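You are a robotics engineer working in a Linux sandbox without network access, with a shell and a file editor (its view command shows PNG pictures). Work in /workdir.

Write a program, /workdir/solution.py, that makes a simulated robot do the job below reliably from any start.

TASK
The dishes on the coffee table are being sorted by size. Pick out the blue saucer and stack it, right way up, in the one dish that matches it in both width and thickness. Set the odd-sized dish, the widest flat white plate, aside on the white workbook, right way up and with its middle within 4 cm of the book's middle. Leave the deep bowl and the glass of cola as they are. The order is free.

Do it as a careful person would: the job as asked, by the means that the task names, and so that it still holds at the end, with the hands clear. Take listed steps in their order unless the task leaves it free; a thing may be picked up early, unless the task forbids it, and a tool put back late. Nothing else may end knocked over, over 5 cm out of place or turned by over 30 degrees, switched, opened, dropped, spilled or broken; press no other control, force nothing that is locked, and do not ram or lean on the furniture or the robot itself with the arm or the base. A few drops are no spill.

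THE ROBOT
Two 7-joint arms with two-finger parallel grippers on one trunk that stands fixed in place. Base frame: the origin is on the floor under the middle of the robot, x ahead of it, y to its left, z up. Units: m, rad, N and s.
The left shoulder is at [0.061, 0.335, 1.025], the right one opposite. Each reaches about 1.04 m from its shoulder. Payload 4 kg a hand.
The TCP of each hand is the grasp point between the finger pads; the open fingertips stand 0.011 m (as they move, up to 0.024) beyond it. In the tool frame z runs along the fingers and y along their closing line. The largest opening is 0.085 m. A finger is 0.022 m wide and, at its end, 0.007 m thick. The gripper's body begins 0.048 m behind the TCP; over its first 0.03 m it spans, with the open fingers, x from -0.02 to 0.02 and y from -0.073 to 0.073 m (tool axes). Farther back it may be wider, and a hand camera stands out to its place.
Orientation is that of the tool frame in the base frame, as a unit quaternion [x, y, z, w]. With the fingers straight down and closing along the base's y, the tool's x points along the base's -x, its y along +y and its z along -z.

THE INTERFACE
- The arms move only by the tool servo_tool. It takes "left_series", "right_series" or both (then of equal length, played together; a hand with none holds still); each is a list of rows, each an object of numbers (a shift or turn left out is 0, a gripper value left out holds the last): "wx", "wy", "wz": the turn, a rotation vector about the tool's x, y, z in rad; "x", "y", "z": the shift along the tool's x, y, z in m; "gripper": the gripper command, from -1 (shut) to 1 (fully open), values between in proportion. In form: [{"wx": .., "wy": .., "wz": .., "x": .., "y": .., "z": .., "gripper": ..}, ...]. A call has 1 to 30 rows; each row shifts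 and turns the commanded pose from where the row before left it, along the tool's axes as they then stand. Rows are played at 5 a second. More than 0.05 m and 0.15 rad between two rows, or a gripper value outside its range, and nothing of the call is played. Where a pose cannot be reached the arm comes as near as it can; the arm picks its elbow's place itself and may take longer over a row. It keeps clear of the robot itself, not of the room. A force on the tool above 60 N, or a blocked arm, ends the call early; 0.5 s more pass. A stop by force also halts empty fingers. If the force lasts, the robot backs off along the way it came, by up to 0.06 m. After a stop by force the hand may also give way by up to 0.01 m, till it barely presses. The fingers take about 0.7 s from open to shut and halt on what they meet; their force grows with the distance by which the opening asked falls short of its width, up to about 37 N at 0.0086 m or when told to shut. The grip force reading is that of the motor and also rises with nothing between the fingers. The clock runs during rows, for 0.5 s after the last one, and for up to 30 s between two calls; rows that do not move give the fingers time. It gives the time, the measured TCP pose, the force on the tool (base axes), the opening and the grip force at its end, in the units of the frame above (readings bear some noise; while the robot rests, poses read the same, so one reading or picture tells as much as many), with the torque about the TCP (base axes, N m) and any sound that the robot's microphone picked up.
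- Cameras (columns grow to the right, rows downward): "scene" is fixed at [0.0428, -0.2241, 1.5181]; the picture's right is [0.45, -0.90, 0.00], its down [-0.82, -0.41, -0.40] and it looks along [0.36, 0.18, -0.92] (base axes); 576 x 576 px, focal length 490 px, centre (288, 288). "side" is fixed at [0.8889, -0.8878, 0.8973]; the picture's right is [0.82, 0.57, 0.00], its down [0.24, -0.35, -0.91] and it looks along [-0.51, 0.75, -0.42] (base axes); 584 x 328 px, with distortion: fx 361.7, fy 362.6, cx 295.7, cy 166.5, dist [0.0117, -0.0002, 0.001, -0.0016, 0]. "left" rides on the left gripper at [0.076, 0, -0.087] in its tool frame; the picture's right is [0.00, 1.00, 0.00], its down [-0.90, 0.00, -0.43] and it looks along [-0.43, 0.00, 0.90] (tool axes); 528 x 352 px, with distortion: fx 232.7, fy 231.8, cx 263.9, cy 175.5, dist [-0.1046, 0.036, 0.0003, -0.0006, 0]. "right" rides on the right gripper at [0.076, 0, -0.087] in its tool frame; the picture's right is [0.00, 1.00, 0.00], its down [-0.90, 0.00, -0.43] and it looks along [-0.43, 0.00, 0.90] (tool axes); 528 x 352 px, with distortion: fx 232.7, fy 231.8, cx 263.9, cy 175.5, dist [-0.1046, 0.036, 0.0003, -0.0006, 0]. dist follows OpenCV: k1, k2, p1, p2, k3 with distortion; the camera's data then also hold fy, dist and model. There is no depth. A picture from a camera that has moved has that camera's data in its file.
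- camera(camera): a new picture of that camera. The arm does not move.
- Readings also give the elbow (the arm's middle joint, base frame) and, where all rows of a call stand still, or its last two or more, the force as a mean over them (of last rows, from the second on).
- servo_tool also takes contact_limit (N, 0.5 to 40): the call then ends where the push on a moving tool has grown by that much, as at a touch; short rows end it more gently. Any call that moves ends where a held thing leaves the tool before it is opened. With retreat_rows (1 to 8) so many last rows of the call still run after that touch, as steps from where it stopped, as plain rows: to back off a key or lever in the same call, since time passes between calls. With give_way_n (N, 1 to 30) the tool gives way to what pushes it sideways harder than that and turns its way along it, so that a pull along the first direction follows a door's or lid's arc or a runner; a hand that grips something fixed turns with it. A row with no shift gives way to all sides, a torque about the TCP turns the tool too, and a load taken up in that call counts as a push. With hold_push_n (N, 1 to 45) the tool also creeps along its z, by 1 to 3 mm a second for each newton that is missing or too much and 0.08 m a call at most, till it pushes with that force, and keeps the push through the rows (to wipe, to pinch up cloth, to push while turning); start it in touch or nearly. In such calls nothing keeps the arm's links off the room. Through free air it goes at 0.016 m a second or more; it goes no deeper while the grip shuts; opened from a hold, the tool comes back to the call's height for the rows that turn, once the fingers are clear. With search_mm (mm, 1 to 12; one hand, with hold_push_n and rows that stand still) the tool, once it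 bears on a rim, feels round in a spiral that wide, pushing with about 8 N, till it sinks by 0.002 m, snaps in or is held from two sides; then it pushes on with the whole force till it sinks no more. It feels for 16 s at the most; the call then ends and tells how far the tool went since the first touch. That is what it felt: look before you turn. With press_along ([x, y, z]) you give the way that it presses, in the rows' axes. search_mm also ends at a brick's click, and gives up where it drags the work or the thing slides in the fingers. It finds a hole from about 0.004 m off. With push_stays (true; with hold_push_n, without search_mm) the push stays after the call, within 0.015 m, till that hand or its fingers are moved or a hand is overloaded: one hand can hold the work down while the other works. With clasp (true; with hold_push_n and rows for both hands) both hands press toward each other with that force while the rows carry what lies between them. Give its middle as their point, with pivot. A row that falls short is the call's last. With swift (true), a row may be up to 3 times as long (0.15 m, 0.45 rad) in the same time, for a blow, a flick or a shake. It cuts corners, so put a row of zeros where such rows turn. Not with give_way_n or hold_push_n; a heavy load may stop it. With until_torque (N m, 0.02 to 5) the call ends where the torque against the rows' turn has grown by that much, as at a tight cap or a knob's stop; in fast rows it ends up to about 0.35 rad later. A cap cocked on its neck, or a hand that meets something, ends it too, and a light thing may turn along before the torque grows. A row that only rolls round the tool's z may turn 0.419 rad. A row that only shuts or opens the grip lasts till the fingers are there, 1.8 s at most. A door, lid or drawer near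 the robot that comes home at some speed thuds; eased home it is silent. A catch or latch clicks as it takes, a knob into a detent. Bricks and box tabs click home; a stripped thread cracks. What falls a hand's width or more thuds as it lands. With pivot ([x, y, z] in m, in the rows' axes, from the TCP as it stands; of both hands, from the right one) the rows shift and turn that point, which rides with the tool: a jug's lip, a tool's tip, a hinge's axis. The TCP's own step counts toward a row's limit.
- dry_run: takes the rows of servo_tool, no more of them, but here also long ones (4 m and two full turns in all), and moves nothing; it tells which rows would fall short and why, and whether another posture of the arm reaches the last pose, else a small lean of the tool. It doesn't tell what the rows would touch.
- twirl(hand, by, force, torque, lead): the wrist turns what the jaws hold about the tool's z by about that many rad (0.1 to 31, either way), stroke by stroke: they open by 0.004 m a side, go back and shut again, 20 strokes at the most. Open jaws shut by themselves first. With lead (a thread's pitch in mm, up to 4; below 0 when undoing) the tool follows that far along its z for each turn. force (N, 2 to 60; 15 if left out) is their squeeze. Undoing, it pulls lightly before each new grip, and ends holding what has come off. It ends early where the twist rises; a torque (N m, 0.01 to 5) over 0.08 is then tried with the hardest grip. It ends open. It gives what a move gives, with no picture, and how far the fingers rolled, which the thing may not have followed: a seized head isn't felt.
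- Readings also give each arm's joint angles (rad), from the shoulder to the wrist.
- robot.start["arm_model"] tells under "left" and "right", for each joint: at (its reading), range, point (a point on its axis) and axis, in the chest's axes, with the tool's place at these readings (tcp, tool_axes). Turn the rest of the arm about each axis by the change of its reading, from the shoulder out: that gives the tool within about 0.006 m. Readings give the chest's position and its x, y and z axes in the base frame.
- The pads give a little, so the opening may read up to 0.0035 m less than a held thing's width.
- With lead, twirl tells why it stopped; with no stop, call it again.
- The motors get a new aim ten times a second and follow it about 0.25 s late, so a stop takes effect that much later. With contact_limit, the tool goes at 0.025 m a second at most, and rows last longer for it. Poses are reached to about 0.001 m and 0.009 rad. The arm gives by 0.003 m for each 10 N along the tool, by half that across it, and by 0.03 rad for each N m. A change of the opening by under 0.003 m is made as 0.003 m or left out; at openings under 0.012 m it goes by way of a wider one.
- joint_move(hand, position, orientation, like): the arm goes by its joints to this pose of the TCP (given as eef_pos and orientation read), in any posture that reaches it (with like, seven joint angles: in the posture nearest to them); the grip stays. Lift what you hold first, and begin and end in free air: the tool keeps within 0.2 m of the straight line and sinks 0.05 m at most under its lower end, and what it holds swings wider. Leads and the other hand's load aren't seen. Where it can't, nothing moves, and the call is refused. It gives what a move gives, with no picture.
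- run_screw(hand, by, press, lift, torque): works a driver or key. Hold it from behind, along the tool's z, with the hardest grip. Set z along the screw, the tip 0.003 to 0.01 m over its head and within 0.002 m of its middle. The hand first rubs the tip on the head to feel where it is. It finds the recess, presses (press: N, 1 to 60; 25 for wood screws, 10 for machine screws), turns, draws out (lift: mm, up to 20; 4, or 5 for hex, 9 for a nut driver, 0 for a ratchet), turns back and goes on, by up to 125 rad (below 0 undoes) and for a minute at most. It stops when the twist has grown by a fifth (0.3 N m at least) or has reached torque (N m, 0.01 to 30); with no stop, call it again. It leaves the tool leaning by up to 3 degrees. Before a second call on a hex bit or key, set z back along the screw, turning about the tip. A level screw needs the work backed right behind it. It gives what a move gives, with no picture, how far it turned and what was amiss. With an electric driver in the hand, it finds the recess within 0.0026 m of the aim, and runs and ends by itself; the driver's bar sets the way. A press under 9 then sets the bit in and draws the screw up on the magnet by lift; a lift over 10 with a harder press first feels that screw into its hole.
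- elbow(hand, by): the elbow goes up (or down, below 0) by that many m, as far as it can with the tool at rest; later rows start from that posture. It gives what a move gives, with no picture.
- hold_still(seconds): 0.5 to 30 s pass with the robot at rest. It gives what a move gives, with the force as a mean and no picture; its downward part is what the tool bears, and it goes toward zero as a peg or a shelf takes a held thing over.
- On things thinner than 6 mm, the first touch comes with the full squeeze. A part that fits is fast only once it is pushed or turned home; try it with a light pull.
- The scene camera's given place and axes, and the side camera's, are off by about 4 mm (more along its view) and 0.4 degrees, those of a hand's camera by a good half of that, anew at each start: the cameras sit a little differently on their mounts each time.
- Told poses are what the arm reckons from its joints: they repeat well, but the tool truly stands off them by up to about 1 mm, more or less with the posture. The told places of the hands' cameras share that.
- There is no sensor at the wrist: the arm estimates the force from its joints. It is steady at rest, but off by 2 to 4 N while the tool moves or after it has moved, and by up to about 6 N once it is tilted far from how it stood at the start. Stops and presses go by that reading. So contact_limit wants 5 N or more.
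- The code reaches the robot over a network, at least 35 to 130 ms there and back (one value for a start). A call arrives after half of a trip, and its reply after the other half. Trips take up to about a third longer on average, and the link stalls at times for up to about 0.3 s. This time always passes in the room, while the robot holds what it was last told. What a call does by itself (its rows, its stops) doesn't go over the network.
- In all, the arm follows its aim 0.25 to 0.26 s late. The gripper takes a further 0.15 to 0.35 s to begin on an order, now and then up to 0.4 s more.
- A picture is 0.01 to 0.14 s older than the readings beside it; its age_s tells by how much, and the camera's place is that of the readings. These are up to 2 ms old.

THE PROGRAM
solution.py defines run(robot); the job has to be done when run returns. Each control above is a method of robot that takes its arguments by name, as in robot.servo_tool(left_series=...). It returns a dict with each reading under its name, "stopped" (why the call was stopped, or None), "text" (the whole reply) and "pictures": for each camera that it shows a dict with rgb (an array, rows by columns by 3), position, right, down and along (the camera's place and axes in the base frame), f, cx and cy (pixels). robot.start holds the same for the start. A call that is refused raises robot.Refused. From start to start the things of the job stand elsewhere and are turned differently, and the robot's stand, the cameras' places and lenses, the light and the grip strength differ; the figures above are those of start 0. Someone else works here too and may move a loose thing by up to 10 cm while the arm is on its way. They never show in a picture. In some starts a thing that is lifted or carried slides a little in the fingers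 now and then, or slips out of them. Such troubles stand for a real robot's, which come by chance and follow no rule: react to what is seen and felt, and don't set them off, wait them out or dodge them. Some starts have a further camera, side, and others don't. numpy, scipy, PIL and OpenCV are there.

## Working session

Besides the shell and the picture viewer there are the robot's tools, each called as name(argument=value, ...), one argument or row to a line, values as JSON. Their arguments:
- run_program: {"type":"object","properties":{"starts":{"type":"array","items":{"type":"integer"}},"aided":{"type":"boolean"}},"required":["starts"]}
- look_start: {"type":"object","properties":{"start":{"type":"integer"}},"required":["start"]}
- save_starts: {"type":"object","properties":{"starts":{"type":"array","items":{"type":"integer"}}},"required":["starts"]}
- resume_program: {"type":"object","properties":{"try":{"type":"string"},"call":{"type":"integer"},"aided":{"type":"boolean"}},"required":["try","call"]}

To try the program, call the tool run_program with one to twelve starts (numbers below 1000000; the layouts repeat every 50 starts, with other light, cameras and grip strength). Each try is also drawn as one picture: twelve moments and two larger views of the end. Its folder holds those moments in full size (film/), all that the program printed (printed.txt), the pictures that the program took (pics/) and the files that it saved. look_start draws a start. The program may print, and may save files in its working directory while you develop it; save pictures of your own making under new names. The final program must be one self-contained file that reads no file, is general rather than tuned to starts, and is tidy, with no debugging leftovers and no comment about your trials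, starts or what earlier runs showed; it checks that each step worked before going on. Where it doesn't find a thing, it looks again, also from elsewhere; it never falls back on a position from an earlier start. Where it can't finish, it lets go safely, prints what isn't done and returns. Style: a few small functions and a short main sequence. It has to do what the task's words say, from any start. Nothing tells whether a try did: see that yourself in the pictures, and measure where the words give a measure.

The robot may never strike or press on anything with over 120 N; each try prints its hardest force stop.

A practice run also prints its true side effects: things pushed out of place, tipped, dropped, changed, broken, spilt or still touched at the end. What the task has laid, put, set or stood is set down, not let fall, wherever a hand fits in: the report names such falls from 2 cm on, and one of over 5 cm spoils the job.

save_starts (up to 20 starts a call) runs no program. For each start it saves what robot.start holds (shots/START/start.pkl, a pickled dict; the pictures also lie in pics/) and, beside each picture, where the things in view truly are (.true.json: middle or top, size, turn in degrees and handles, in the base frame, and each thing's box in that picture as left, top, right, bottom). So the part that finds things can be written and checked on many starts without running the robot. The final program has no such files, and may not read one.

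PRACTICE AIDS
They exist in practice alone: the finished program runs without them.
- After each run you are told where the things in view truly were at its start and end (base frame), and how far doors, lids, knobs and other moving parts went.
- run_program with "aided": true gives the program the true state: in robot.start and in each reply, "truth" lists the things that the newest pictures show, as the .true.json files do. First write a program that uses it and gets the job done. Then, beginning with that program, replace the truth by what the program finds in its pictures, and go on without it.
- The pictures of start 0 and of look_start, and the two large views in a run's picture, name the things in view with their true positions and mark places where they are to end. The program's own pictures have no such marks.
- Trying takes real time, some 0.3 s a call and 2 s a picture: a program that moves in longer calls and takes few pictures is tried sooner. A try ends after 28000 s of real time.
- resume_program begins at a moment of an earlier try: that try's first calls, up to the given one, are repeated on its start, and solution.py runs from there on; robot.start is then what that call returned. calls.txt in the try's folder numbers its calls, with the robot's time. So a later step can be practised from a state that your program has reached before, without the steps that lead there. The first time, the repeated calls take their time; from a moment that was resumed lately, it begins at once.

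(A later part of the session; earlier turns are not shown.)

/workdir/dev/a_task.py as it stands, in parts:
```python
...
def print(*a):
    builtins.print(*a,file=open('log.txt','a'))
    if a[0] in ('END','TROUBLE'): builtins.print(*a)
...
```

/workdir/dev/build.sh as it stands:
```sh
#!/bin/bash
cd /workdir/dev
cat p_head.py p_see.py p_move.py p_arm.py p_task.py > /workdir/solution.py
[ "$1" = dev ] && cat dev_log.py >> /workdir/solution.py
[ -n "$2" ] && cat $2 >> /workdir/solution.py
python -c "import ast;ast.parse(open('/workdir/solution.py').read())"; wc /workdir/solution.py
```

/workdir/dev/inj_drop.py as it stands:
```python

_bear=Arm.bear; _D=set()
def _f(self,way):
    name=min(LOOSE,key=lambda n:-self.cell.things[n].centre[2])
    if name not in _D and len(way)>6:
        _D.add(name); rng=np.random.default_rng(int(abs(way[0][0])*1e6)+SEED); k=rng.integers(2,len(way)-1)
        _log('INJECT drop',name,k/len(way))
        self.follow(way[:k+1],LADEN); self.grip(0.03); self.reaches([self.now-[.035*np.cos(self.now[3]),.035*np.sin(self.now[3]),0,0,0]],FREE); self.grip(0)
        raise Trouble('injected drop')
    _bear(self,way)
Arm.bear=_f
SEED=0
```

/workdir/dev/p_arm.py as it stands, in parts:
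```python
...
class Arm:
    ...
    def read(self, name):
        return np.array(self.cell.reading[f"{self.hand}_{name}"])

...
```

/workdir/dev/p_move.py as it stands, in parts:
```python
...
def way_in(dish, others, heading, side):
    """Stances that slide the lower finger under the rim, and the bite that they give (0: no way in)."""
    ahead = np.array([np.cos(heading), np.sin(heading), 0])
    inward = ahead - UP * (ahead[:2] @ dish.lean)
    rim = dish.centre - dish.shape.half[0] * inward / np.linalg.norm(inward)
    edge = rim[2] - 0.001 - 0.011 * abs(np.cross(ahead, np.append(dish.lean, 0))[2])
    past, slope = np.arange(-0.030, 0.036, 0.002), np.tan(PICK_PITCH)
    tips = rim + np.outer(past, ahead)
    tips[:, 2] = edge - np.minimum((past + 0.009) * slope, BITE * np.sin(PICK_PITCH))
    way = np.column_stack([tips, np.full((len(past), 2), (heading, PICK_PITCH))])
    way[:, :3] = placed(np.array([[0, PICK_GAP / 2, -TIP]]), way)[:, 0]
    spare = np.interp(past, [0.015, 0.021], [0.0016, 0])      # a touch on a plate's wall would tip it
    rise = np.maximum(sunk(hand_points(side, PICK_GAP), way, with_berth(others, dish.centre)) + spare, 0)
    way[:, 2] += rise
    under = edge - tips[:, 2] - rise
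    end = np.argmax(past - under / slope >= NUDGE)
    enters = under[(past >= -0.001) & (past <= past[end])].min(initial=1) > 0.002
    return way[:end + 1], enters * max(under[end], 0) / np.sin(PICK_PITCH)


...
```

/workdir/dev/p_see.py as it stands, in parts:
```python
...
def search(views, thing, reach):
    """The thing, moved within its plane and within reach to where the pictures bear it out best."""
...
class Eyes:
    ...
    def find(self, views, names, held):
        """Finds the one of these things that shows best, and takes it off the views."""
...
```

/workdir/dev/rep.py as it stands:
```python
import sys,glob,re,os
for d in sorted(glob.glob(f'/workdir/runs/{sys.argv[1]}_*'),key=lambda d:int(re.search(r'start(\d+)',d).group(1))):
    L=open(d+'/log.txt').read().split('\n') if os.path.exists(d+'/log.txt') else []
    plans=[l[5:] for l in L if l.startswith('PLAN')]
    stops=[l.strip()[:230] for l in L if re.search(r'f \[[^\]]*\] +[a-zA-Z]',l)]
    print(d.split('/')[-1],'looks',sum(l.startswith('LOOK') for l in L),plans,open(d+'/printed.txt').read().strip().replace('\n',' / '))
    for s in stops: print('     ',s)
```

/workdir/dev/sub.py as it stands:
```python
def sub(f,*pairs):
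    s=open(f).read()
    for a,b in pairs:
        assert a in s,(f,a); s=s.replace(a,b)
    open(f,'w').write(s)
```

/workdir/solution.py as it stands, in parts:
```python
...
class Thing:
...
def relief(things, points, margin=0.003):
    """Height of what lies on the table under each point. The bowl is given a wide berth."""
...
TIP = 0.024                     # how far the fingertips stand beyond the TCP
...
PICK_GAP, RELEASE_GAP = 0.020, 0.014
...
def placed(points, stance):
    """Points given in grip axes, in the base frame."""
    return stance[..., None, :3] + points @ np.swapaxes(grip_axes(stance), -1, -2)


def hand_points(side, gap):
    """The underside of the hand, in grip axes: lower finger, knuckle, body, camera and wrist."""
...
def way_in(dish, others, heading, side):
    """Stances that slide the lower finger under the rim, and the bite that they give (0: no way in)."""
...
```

```bash
cd /workdir/dev; cat > t_pk.py <<'E'
import glob,re,sys,numpy as np
for d in sorted(sum([glob.glob(f'/workdir/runs/{r}_*') for r in sys.argv[1:]],[])):
    try: L=open(d+'/log.txt').read().split('\n')
    except: continue
    plan=None;last=None
    for i,l in enumerate(L):
        if l.startswith('PLAN'): plan=l[5:]
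        if l.startswith('      blue'): last=l
        if "20 rows  {'contact" in l and plan and plan.startswith('blue'):
            f=lambda l:re.search(r'at \[([^\]]*)\] h (\S+) p (\d+) gap ([\d.]+) f \[([^\]]*)\]',l).groups()
            try:
                r=[f(x) for x in L[i-1:i+4]]
            except: continue
            print(f"{d.split('/')[-1]:13}",f"{plan[12:]:20}",' | '.join(f"{float(x[0].split()[2]):.4f} {x[3]:6} fz{float(x[4].split()[2]):3.0f}" for x in r),last[last.find('err'):][:22], 'PLATE' if '[plate' in L[i]+L[i+1] else '')
E
python t_pk.py 022 025 026 029 030 031
```

```text
022_start0    ('right', 1, 75)     0.5235 0.02   fz  2 | 0.4894 0.02   fz  1 | 0.4852 0.02   fz  0 | 0.4891 0.0091 fz  8 | 0.5192 0.0029 fz -1 0 
022_start10   ('right', 1, 75)     0.5226 0.0199 fz  0 | 0.4894 0.0199 fz  1 | 0.4849 0.0199 fz  0 | 0.4892 0.0095 fz  5 | 0.5187 0.0031 fz -3 0 
022_start125  ('right', 1, 90)     0.5228 0.0199 fz  0 | 0.4897 0.0199 fz  0 | 0.4847 0.0199 fz -1 | 0.4883 0.0097 fz  6 | 0.5198 0.0032 fz -4 0 
022_start19   ('right', 1, 90)     0.5227 0.02   fz -0 | 0.4914 0.0195 fz  5 | 0.4875 0.0195 fz 12 | 0.4871 0.0051 fz 10 | 0.5187 0.0016 fz -2 0 
022_start19   ('left', 1, 270)     0.5228 0.02   fz  0 | 0.4869 0.02   fz -2 | 0.4845 0.02   fz -1 | 0.4881 0.0099 fz  6 | 0.5230 0.0032 fz -2 0 
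022_start25   ('right', 1, 90)     0.5235 0.0201 fz  2 | 0.4899 0.0201 fz  0 | 0.4847 0.0201 fz  0 | 0.4870 0.0104 fz  5 | 0.5205 0.0032 fz  1 0 
022_start75   ('right', -1, 75)    0.5224 0.02   fz -2 | 0.4896 0.02   fz -3 | 0.4851 0.02   fz -3 | 0.4879 0.0096 fz  3 | 0.5196 0.0028 fz -6 0 
025_start17   ('right', 1, 90)     0.5218 0.0198 fz -1 | 0.4911 0.0198 fz -1 | 0.4854 0.0198 fz -2 | 0.4894 0.0093 fz  5 | 0.5186 0.0032 fz -0 err [-0.7 -0.3  0. ] t 
025_start19   ('right', 1, 90)     0.5231 0.02   fz -0 | 0.4927 0.0195 fz  3 | 0.4842 0.0203 fz  5 | 0.4860 0.0115 fz  6 | 0.5200 0.0032 fz -3 err [ 0.3 -0.9  0. ] t 
025_start69   ('right', 1, 90)     0.5241 0.0201 fz  2 | 0.4906 0.0201 fz  2 | 0.4845 0.0201 fz  0 | 0.4875 0.0105 fz  4 | 0.5202 0.0031 fz -3 err [-0.3 -1.4  0. ] t 
025_start7    ('right', 1, 60)     0.5222 0.0199 fz  2 | 0.4912 0.0199 fz  0 | 0.4844 0.0199 fz  1 | 0.4885 0.0092 fz  7 | 0.5197 0.0023 fz -1 err [ 1.1 -0.   0. ] t 
025_start75   ('right', 1, 105)    0.5221 0.02   fz -4 | 0.4909 0.02   fz -3 | 0.4845 0.02   fz -3 | 0.4880 0.0096 fz  1 | 0.5201 0.0028 fz -7 err [1.8 0.1 0. ] true 
025_start8    ('right', 1, 60)     0.5226 0.0199 fz -2 | 0.4907 0.0199 fz -4 | 0.4847 0.0199 fz -4 | 0.4892 0.0091 fz  2 | 0.5193 0.0029 fz -8 err [-0.3  0.3  0. ] t 
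026_start1    ('right', 1, 60)     0.5227 0.02   fz  4 | 0.4909 0.02   fz  4 | 0.4849 0.02   fz  3 | 0.4886 0.0092 fz  9 | 0.5198 0.0028 fz  3 err [ 0.2 -0.8  0. ] t 
026_start1    ('right', 1, 75)     0.5314 0.02   fz  3 | 0.4941 0.02   fz  3 | 0.4944 0.02   fz  4 | 0.5008 0.0056 fz 11 | 0.5261 0.0036 fz  3 err [ 0.8  0.2 -1. ] t 
026_start11   ('right', 1, 60)     0.5220 0.02   fz  0 | 0.4910 0.02   fz  1 | 0.4848 0.02   fz  2 | 0.4884 0.0088 fz  7 | 0.5198 0.0023 fz -0 err [ 0.6 -0.8  0. ] t 
026_start11   ('left', 1, 375)     0.5152 0.02   fz  0 | 0.4808 0.02   fz -1 | 0.4786 0.02   fz -1 | 0.4834 0.0104 fz  6 | 0.5172 0.0036 fz -4 err [ 1.1 -1.8 -0.8] t 
026_start13   ('right', 1, 60)     0.5236 0.02   fz  0 | 0.4906 0.02   fz  0 | 0.4849 0.02   fz  1 | 0.4888 0.0092 fz  8 | 0.5196 0.0028 fz  1 err [ 1.4 -0.4  0. ] t 
026_start13   ('right', 1, 45)     0.5399 0.02   fz  2 | 0.5016 0.02   fz  1 | 0.5020 0.02   fz  0 | 0.5049 0.0037 fz  4 | 0.5238 0.0037 fz  1 err [ 1.6 -0.6 -0.5] t 
026_start14   ('right', 1, 60)     0.5232 0.0199 fz -2 | 0.4911 0.0199 fz -2 | 0.4848 0.0199 fz -2 | 0.4906 0.0084 fz  6 | 0.5180 0.0029 fz -4 err [ 0.9 -0.3  0. ] t 
026_start14   ('right', 1, 45)     0.5214 0.0199 fz -3 | 0.4862 0.0199 fz -2 | 0.4855 0.0199 fz -2 | 0.4913 0.0084 fz  5 | 0.5239 0.0024 fz -5 err [0.4 0.2 0.1] true 
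026_start3    ('right', 1, 90)     0.5225 0.0199 fz  0 | 0.4908 0.0199 fz  1 | 0.4850 0.0199 fz -2 | 0.4874 0.0101 fz  4 | 0.5210 0.0031 fz -1 err [0.3 0.4 0. ] true 
026_start3    ('right', 1, 90)     0.5478 0.0199 fz  1 | 0.5102 0.0199 fz  2 | 0.5103 0.0199 fz  0 | 0.5096 0.0039 fz  0 | 0.5124 0.0039 fz -2 err [-0.1  0.  -1.4] t 
026_start6    ('left', -1, -315)   0.5219 0.0202 fz  1 | 0.4911 0.0202 fz  1 | 0.4857 0.0202 fz  4 | 0.4871 0.0104 fz  6 | 0.5221 0.0029 fz -2 err [0.9 1.7 0. ] true 
026_start6    ('left', 1, 30)      0.5383 0.0202 fz  1 | 0.4995 0.0202 fz  0 | 0.4997 0.0202 fz -0 | 0.5023 0.004  fz  3 | 0.5181 0.0043 fz -3 err [1.6 2.7 1.3] true 
026_start69   ('right', 1, 90)     0.5216 0.0201 fz  0 | 0.4919 0.0201 fz -0 | 0.4845 0.0201 fz -1 | 0.4874 0.0099 fz  5 | 0.5200 0.0031 fz -1 err [-0.5 -1.3  0. ] t 
026_start9    ('right', 1, 45)     0.5226 0.0201 fz  0 | 0.4910 0.0201 fz  0 | 0.4849 0.0201 fz -0 | 0.4896 0.0093 fz  8 | 0.5193 0.0031 fz -0 err [-0.3 -0.7  0. ] t 
029_start125  ('right', 1, 90)     0.5220 0.0199 fz  0 | 0.4915 0.0199 fz -1 | 0.4843 0.0199 fz -1 | 0.4881 0.0101 fz  5 | 0.5197 0.0032 fz -2 err [-1.1 -0.7  0. ] t 
029_start19   ('right', 1, 90)     0.5234 0.02   fz  0 | 0.4929 0.0195 fz  6 | 0.4885 0.02   fz  4 | 0.4895 0.0029 fz  6 | 0.5194 0.0016 fz -3 err [ 0.6 -0.8  0. ] t PLATE
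029_start19   ('left', 1, 270)     0.5224 0.02   fz -0 | 0.4892 0.02   fz -1 | 0.4845 0.02   fz -0 | 0.4879 0.0099 fz  6 | 0.5227 0.0032 fz -3 err [ 1.  -4.7  0. ] t 
029_start22   ('left', -1, -300)   0.5230 0.02   fz  2 | 0.4908 0.02   fz  2 | 0.4848 0.02   fz  0 | 0.4893 0.0088 fz  8 | 0.5188 0.0029 fz -1 err [-0.3  0.1  0. ] t 
029_start25   ('right', 1, 90)     0.5232 0.0201 fz  2 | 0.4914 0.0201 fz -1 | 0.4845 0.0201 fz -0 | 0.4872 0.01   fz  6 | 0.5200 0.0032 fz -0 err [-0.8  0.8  0. ] t 
029_start28   ('right', 1, 60)     0.5231 0.0201 fz  2 | 0.4906 0.0201 fz -0 | 0.4844 0.0201 fz -1 | 0.4874 0.0096 fz  3 | 0.5209 0.0026 fz -2 err [-0.4 -0.2  0. ] t 
029_start3    ('right', 1, 90)     0.5232 0.0199 fz  0 | 0.4913 0.0199 fz -1 | 0.4843 0.0199 fz -2 | 0.4874 0.0101 fz  4 | 0.5214 0.0031 fz -1 err [0.4 0.2 0. ] true 
029_start5    ('right', 1, 60)     0.5220 0.0202 fz -2 | 0.4916 0.0202 fz -2 | 0.4848 0.0202 fz -1 | 0.4888 0.0094 fz  4 | 0.5193 0.0029 fz -2 err [-1.   0.4  0. ] t 
029_start75   ('right', -1, 75)    0.5223 0.02   fz -3 | 0.4910 0.02   fz -4 | 0.4843 0.02   fz -3 | 0.4879 0.01   fz  2 | 0.5201 0.0032 fz -8 err [0.1 0.8 0. ] true 
030_start16   ('right', 1, 75)     0.5229 0.0201 fz -2 | 0.4909 0.0201 fz -2 | 0.4852 0.0201 fz -2 | 0.4879 0.0099 fz  4 | 0.5195 0.0033 fz -4 err [-1.2 -0.7  0. ] t 
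030_start19   ('right', 1, 90)     0.5232 0.02   fz -1 | 0.4928 0.0195 fz  4 | 0.4847 0.02   fz  5 | 0.4858 0.012  fz  6 | 0.5205 0.0032 fz -4 err [ 0.3 -0.9  0. ] t PLATE
030_start21   ('right', 1, 75)     0.5235 0.02   fz  1 | 0.4917 0.02   fz -0 | 0.4846 0.02   fz -1 | 0.4876 0.0099 fz  4 | 0.5192 0.0032 fz -3 err [-0.5 -1.4  0. ] t 
030_start69   ('right', 1, 90)     0.5227 0.0201 fz  0 | 0.4910 0.0201 fz -0 | 0.4845 0.0201 fz  0 | 0.4873 0.0105 fz  5 | 0.5201 0.0031 fz -2 err [-0.2 -1.5  0. ] t 
030_start7    ('right', 1, 60)     0.5226 0.0199 fz  1 | 0.4913 0.0199 fz -0 | 0.4844 0.0199 fz  1 | 0.4883 0.0092 fz  4 | 0.5200 0.0027 fz -1 err [ 1.1 -0.3  0. ] t 
030_start75   ('right', -1, 75)    0.5231 0.02   fz -4 | 0.4907 0.02   fz -3 | 0.4847 0.02   fz -2 | 0.4881 0.0096 fz  2 | 0.5197 0.0032 fz -8 err [0.2 0.7 0. ] true 
031_start119  ('right', 1, 90)     0.5229 0.02   fz  2 | 0.4914 0.02   fz  0 | 0.4843 0.02   fz  2 | 0.4877 0.0104 fz  6 | 0.5199 0.0031 fz -0 err [-0.9  0.5  0. ] t 
031_start19   ('right', 1, 90)     0.5233 0.02   fz -1 | 0.4922 0.0195 fz  4 | 0.4844 0.0203 fz  5 | 0.4862 0.0115 fz  7 | 0.5199 0.0032 fz -3 err [ 0.3 -0.7  0. ] t 
031_start19   ('left', 1, 270)     0.5453 0.02   fz -1 | 0.5058 0.02   fz  1 | 0.5066 0.02   fz  0 | 0.5106 0.004  fz  4 | 0.5149 0.0035 fz -4 err [-0.7 -0.1 -4.6] t 
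031_start69   ('right', 1, 90)     0.5229 0.0201 fz  1 | 0.4907 0.0201 fz  0 | 0.4848 0.0201 fz -1 | 0.4879 0.0099 fz  4 | 0.5204 0.0031 fz -2 err [-0.3 -1.4  0. ] t 
```

```bash
cd /workdir/dev; cat > t_w2.py <<'E'
import os,numpy as np
os.chdir('/tmp'); exec(open('/workdir/solution.py').read())
plate=Thing('plate',np.array([.5,0,.47])); blue=Thing('blue saucer',np.array([.5,0,.476]))
way,bite=way_in(blue,[plate],np.pi/2,1); print(bite)
for s in way:
    tip=placed(np.array([[0,-PICK_GAP/2,TIP]]),s)[0]; P=placed(hand_points(1,PICK_GAP),s); cl=P[:,2]-relief([plate],P); cl0=P[:,2]-relief([plate],P,0)
    up=placed(np.array([[0,PICK_GAP/2,TIP]]),s)[0]
    print(f"past {1e3*(tip[1]+.075):6.1f} under {1e3*(.475-tip[2]):5.1f} clear {1e3*cl.min():5.1f} @{cl.argmin()} {1e3*cl0.min():5.1f} z {s[2]:.4f} upper tip past {1e3*(up[1]+.075):5.1f} over {1e3*(up[2]-relief([blue],up[None],0)[0]):5.1f}")
E
python t_w2.py
```

```text
0.01998451678787454
past  -30.0 under -23.3 clear  44.2 @0  44.2 z 0.5228 upper tip past -15.1 over  61.7
past  -28.0 under -21.1 clear  42.0 @0  42.0 z 0.5206 upper tip past -13.1 over  59.5
past  -26.0 under -18.9 clear  39.7 @0  39.7 z 0.5184 upper tip past -11.1 over  57.3
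past  -24.0 under -16.7 clear  37.5 @0  37.5 z 0.5162 upper tip past  -9.1 over  55.0
past  -22.0 under -14.4 clear  15.3 @0  35.3 z 0.5140 upper tip past  -7.1 over  52.8
past  -20.0 under -12.2 clear  13.1 @0  13.2 z 0.5117 upper tip past  -5.1 over  50.6
past  -18.0 under -10.0 clear  11.5 @0  11.5 z 0.5095 upper tip past  -3.1 over  48.4
past  -16.0 under  -7.8 clear  10.0 @0  10.0 z 0.5073 upper tip past  -1.1 over  46.2
past  -14.0 under  -5.6 clear   7.7 @4   8.5 z 0.5051 upper tip past   0.9 over  18.2
past  -12.0 under  -3.3 clear   5.5 @3   7.0 z 0.5029 upper tip past   2.9 over  16.6
past  -10.0 under  -1.1 clear   3.6 @3   3.6 z 0.5006 upper tip past   4.9 over  15.0
past   -8.0 under   1.1 clear   2.1 @3   2.1 z 0.4984 upper tip past   6.9 over  13.4
past   -6.0 under   2.3 clear   1.6 @3   1.6 z 0.4972 upper tip past   8.9 over  12.9
past   -4.0 under   3.0 clear   1.6 @3   1.6 z 0.4965 upper tip past  10.9 over  12.8
past   -2.0 under   3.7 clear   1.6 @3   1.6 z 0.4958 upper tip past  12.9 over  12.7
past    0.0 under   4.5 clear   1.6 @3   1.6 z 0.4951 upper tip past  14.9 over  12.6
past    2.0 under   5.2 clear   1.6 @3   1.6 z 0.4944 upper tip past  16.9 over  12.5
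past    4.0 under   5.9 clear   1.6 @3   1.6 z 0.4936 upper tip past  18.9 over  12.4
past    6.0 under   6.6 clear   1.6 @3   1.6 z 0.4929 upper tip past  20.9 over  12.3
past    8.0 under   7.3 clear   1.6 @3   1.6 z 0.4922 upper tip past  22.9 over  12.2
past   10.0 under   8.0 clear   1.6 @3   1.6 z 0.4915 upper tip past  24.9 over  12.2
past   12.0 under   8.8 clear   1.6 @3   1.6 z 0.4908 upper tip past  26.9 over  12.1
past   14.0 under   9.5 clear   1.6 @3   1.6 z 0.4901 upper tip past  28.9 over  12.0
past   16.0 under  10.5 clear   1.3 @3   1.3 z 0.4891 upper tip past  30.9 over  11.6
past   18.0 under  11.7 clear   0.8 @3   0.8 z 0.4878 upper tip past  32.9 over  11.0
past   20.0 under  13.5 clear   0.3 @3   0.3 z 0.4861 upper tip past  34.9 over   9.9
past   22.0 under  14.9 clear   0.0 @0   0.0 z 0.4847 upper tip past  36.9 over   9.6
past   24.0 under  14.9 clear   0.0 @0   0.0 z 0.4847 upper tip past  38.9 over  10.8
```

```bash
cd /workdir/dev; python - <<'E'
from sub import sub
sub('p_move.py',('[0.015, 0.021], [0.0016, 0]','[0.015, 0.021], [0.0026, 0]'))
sub('inj_drop.py',('SEED=0','SEED=1'))
E
./build.sh dev inj_drop.py; python t_w2.py | sed -n '1p;12,30p'
```

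```text
  961  5750 47564 /workdir/solution.py
0.01998451678787454
past  -10.0 under  -1.1 clear   3.6 @3   3.6 z 0.5006 upper tip past   4.9 over  15.0
past   -8.0 under   0.6 clear   2.6 @3   2.6 z 0.4989 upper tip past   6.9 over  14.0
past   -6.0 under   1.3 clear   2.6 @3   2.6 z 0.4982 upper tip past   8.9 over  13.9
past   -4.0 under   2.0 clear   2.6 @3   2.6 z 0.4975 upper tip past  10.9 over  13.8
past   -2.0 under   2.7 clear   2.6 @3   2.6 z 0.4968 upper tip past  12.9 over  13.7
past    0.0 under   3.5 clear   2.6 @3   2.6 z 0.4961 upper tip past  14.9 over  13.6
past    2.0 under   4.2 clear   2.6 @3   2.6 z 0.4954 upper tip past  16.9 over  13.5
past    4.0 under   4.9 clear   2.6 @3   2.6 z 0.4946 upper tip past  18.9 over  13.4
past    6.0 under   5.6 clear   2.6 @3   2.6 z 0.4939 upper tip past  20.9 over  13.3
past    8.0 under   6.3 clear   2.6 @3   2.6 z 0.4932 upper tip past  22.9 over  13.2
past   10.0 under   7.0 clear   2.6 @3   2.6 z 0.4925 upper tip past  24.9 over  13.2
past   12.0 under   7.8 clear   2.6 @3   2.6 z 0.4918 upper tip past  26.9 over  13.1
past   14.0 under   8.5 clear   2.6 @3   2.6 z 0.4911 upper tip past  28.9 over  13.0
past   16.0 under   9.6 clear   2.2 @3   2.2 z 0.4899 upper tip past  30.9 over  12.5
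past   18.0 under  11.2 clear   1.3 @3   1.3 z 0.4883 upper tip past  32.9 over  11.5
past   20.0 under  13.3 clear   0.4 @3   0.4 z 0.4862 upper tip past  34.9 over  10.0
past   22.0 under  14.9 clear   0.0 @0   0.0 z 0.4847 upper tip past  36.9 over   9.6
past   24.0 under  14.9 clear   0.0 @0   0.0 z 0.4847 upper tip past  38.9 over  10.8
```

run_program(
  starts=[19,3,25,9,12,18,26,27],
  aided=true,
)

```text
start 19: the program ran to its end; ended at 253 s after 152 calls; force stops 0; side effects: none; picture: runs/032_start19/film.png
truly, at the start (base frame, m): saucer middle [0.338, -0.03, 0.466], turned -90.0 degrees; saucer top [0.298, 0.359, 0.456], turned 1.0 degrees; side plate middle [0.338, -0.03, 0.46], turned -90.0 degrees; workbook middle [0.388, -0.372, 0.457], turned 25.0 degrees; glass middle [0.599, 0.371, 0.515], turned -90.0 degrees; cereal bowl middle [0.558, 0.13, 0.484], turned -90.0 degrees; saucer middle [0.298, 0.359, 0.46], turned 1.0 degrees; coffee table middle [0.426, -0.02, 0.225], turned -92.0 degrees
truly, at the end (base frame, m): saucer middle [0.298, 0.359, 0.466], turned -74.0 degrees; saucer top [0.299, 0.358, 0.456], turned 1.0 degrees; side plate middle [0.388, -0.374, 0.474], turned -94.0 degrees; workbook middle [0.388, -0.372, 0.457], turned 25.0 degrees; glass middle [0.599, 0.371, 0.515], turned -90.0 degrees; saucer middle [0.299, 0.358, 0.46], turned 1.0 degrees; cereal bowl middle [0.558, 0.13, 0.484], turned -90.0 degrees
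Trouble: injected drop.
Trouble: injected drop.
Trouble: the fingers missed the plate.

start 3: the program ran to its end; ended at 326 s after 188 calls; force stops 0; side effects: none; picture: runs/032_start3/film.png
truly, at the start (base frame, m): saucer middle [0.377, -0.03, 0.466], turned -90.0 degrees; saucer top [0.349, 0.307, 0.456], turned 149.0 degrees; side plate middle [0.377, -0.03, 0.46], turned -90.0 degrees; workbook middle [0.543, -0.367, 0.457], turned 120.0 degrees; cereal bowl middle [0.597, 0.13, 0.484], turned -90.0 degrees; glass middle [0.638, 0.371, 0.515], turned -90.0 degrees; saucer middle [0.349, 0.307, 0.46], turned 149.0 degrees; coffee table middle [0.465, -0.02, 0.225], turned -92.0 degrees
truly, at the end (base frame, m): saucer middle [0.345, 0.308, 0.466], turned 150.0 degrees; saucer top [0.346, 0.307, 0.456], turned 144.0 degrees; side plate middle [0.549, -0.38, 0.474], turned -86.0 degrees; workbook middle [0.548, -0.376, 0.457], turned 120.0 degrees; saucer middle [0.346, 0.307, 0.46], turned 144.0 degrees; glass middle [0.638, 0.371, 0.515], turned -90.0 degrees; cereal bowl middle [0.597, 0.13, 0.484], turned -90.0 degrees
Trouble: injected drop.
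Trouble: the right hand could not carry on.
Trouble: injected drop.
Trouble: the plate hangs badly.

start 25: the program ran to its end; ended at 229 s after 128 calls; force stops 0; side effects: none; picture: runs/032_start25/film.png
truly, at the start (base frame, m): saucer middle [0.372, -0.03, 0.466], turned -90.0 degrees; saucer top [0.395, 0.184, 0.456], turned -161.0 degrees; side plate middle [0.372, -0.03, 0.46], turned -90.0 degrees; workbook middle [0.461, -0.385, 0.457], turned 176.0 degrees; cereal bowl middle [0.592, 0.13, 0.484], turned -90.0 degrees; saucer middle [0.395, 0.184, 0.46], turned -161.0 degrees; coffee table middle [0.46, -0.02, 0.225], turned -92.0 degrees; glass middle [0.633, 0.371, 0.515], turned -90.0 degrees
truly, at the end (base frame, m): saucer middle [0.396, 0.179, 0.467], turned -91.0 degrees; saucer top [0.396, 0.185, 0.456], turned -163.0 degrees; side plate middle [0.466, -0.384, 0.474], turned -159.0 degrees; workbook middle [0.461, -0.385, 0.457], turned 176.0 degrees; glass middle [0.633, 0.371, 0.515], turned -90.0 degrees; saucer middle [0.396, 0.185, 0.46], turned -163.0 degrees; cereal bowl middle [0.592, 0.13, 0.484], turned -90.0 degrees
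Trouble: injected drop.
Trouble: injected drop.

start 9: the program ran to its end; ended at 152 s after 86 calls; force stops 0; side effects: none; picture: runs/032_start9/film.png
truly, at the start (base frame, m): saucer middle [0.557, -0.08, 0.466], turned -90.0 degrees; saucer top [0.567, 0.137, 0.456], turned -38.0 degrees; side plate middle [0.557, -0.08, 0.46], turned -90.0 degrees; workbook middle [0.582, -0.384, 0.457], turned 161.0 degrees; saucer middle [0.567, 0.137, 0.46], turned -38.0 degrees; cereal bowl middle [0.777, 0.08, 0.484], turned -90.0 degrees; coffee table middle [0.645, -0.07, 0.225], turned -92.0 degrees
truly, at the end (base frame, m): saucer middle [0.566, 0.133, 0.466], turned -86.0 degrees; saucer top [0.567, 0.137, 0.456], turned -37.0 degrees; side plate middle [0.584, -0.388, 0.474], turned -92.0 degrees; workbook middle [0.582, -0.384, 0.457], turned 161.0 degrees; saucer middle [0.567, 0.137, 0.46], turned -37.0 degrees; glass middle [0.818, 0.321, 0.515], turned -90.0 degrees
Trouble: injected drop.
Trouble: injected drop.

start 12: the program ran to its end; ended at 204 s after 125 calls; force stops 0; side effects: none; picture: runs/032_start12/film.png
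truly, at the start (base frame, m): saucer middle [0.45, 0.003, 0.466], turned -90.0 degrees; saucer top [0.423, 0.394, 0.456], turned -82.0 degrees; side plate middle [0.45, 0.003, 0.46], turned -90.0 degrees; workbook middle [0.511, -0.26, 0.457], turned 175.0 degrees; coffee table middle [0.538, 0.013, 0.225], turned -92.0 degrees; saucer middle [0.423, 0.394, 0.46], turned -82.0 degrees; cereal bowl middle [0.67, 0.163, 0.484], turned -90.0 degrees; glass middle [0.711, 0.404, 0.515], turned -90.0 degrees
truly, at the end (base frame, m): saucer middle [0.424, 0.391, 0.466], turned -75.0 degrees; saucer top [0.423, 0.394, 0.456], turned -82.0 degrees; side plate middle [0.513, -0.266, 0.474], turned -104.0 degrees; workbook middle [0.511, -0.26, 0.457], turned 175.0 degrees; saucer middle [0.423, 0.394, 0.46], turned -82.0 degrees; glass middle [0.711, 0.404, 0.515], turned -90.0 degrees
Trouble: the right hand did not get there: stopped in row 10 (right hand): the held thing left the tool; the commanded pose is now the measured one.
Trouble: injected drop.

start 18: the program ran to its end; ended at 209 s after 127 calls; force stops 0; side effects: none; picture: runs/032_start18/film.png
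truly, at the start (base frame, m): saucer middle [0.5, -0.14, 0.466], turned -90.0 degrees; saucer top [0.443, 0.254, 0.456], turned -165.0 degrees; side plate middle [0.5, -0.14, 0.46], turned -90.0 degrees; workbook middle [0.613, -0.462, 0.457], turned -45.0 degrees; cereal bowl middle [0.72, 0.02, 0.484], turned -90.0 degrees; glass middle [0.761, 0.261, 0.515], turned -90.0 degrees; saucer middle [0.443, 0.254, 0.46], turned -165.0 degrees; coffee table middle [0.588, -0.13, 0.225], turned -92.0 degrees
truly, at the end (base frame, m): saucer middle [0.439, 0.247, 0.467], turned -76.0 degrees; saucer top [0.443, 0.254, 0.456], turned -164.0 degrees; side plate middle [0.617, -0.465, 0.474], turned -102.0 degrees; workbook middle [0.613, -0.462, 0.457], turned -45.0 degrees; saucer middle [0.443, 0.254, 0.46], turned -164.0 degrees; glass middle [0.761, 0.261, 0.515], turned -90.0 degrees
Trouble: injected drop.
Trouble: injected drop.

start 26: the program ran to its end; ended at 203 s after 123 calls; force stops 0; side effects: none; picture: runs/032_start26/film.png
truly, at the start (base frame, m): saucer middle [0.5, -0.277, 0.466], turned -90.0 degrees; saucer top [0.435, 0.009, 0.456], turned -16.0 degrees; side plate middle [0.5, -0.277, 0.46], turned -90.0 degrees; workbook middle [0.654, -0.606, 0.457], turned 43.0 degrees; saucer middle [0.435, 0.009, 0.46], turned -16.0 degrees; cereal bowl middle [0.72, -0.117, 0.484], turned -90.0 degrees; glass middle [0.761, 0.124, 0.515], turned -90.0 degrees; coffee table middle [0.588, -0.267, 0.225], turned -92.0 degrees
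truly, at the end (base frame, m): saucer middle [0.436, 0.007, 0.466], turned -85.0 degrees; saucer top [0.435, 0.009, 0.456], turned -16.0 degrees; side plate middle [0.656, -0.605, 0.474], turned -152.0 degrees; workbook middle [0.654, -0.606, 0.457], turned 43.0 degrees; saucer middle [0.435, 0.009, 0.46], turned -16.0 degrees; glass middle [0.761, 0.124, 0.515], turned -90.0 degrees
Trouble: injected drop.
Trouble: injected drop.

start 27: the program ran to its end; ended at 227 s after 213 calls; force stops 0; side effects: none; picture: runs/032_start27/film.png
truly, at the start (base frame, m): saucer middle [0.468, -0.03, 0.466], turned -90.0 degrees; saucer top [0.467, 0.259, 0.456], turned 93.0 degrees; side plate middle [0.468, -0.03, 0.46], turned -90.0 degrees; workbook middle [0.607, -0.344, 0.457], turned -2.0 degrees; saucer middle [0.467, 0.259, 0.46], turned 93.0 degrees; cereal bowl middle [0.688, 0.13, 0.484], turned -90.0 degrees; coffee table middle [0.556, -0.02, 0.225], turned -92.0 degrees; glass middle [0.729, 0.371, 0.515], turned -90.0 degrees
truly, at the end (base frame, m): saucer middle [0.461, 0.27, 0.466], turned -68.0 degrees; saucer top [0.464, 0.273, 0.456], turned 99.0 degrees; side plate middle [0.614, -0.359, 0.474], turned -81.0 degrees; workbook middle [0.612, -0.356, 0.457], turned 0.0 degrees; saucer middle [0.464, 0.273, 0.46], turned 99.0 degrees; glass middle [0.729, 0.371, 0.515], turned -90.0 degrees
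Trouble: injected drop.
Trouble: no way is in reach.
Trouble: no way is in reach.
Trouble: injected drop.
```

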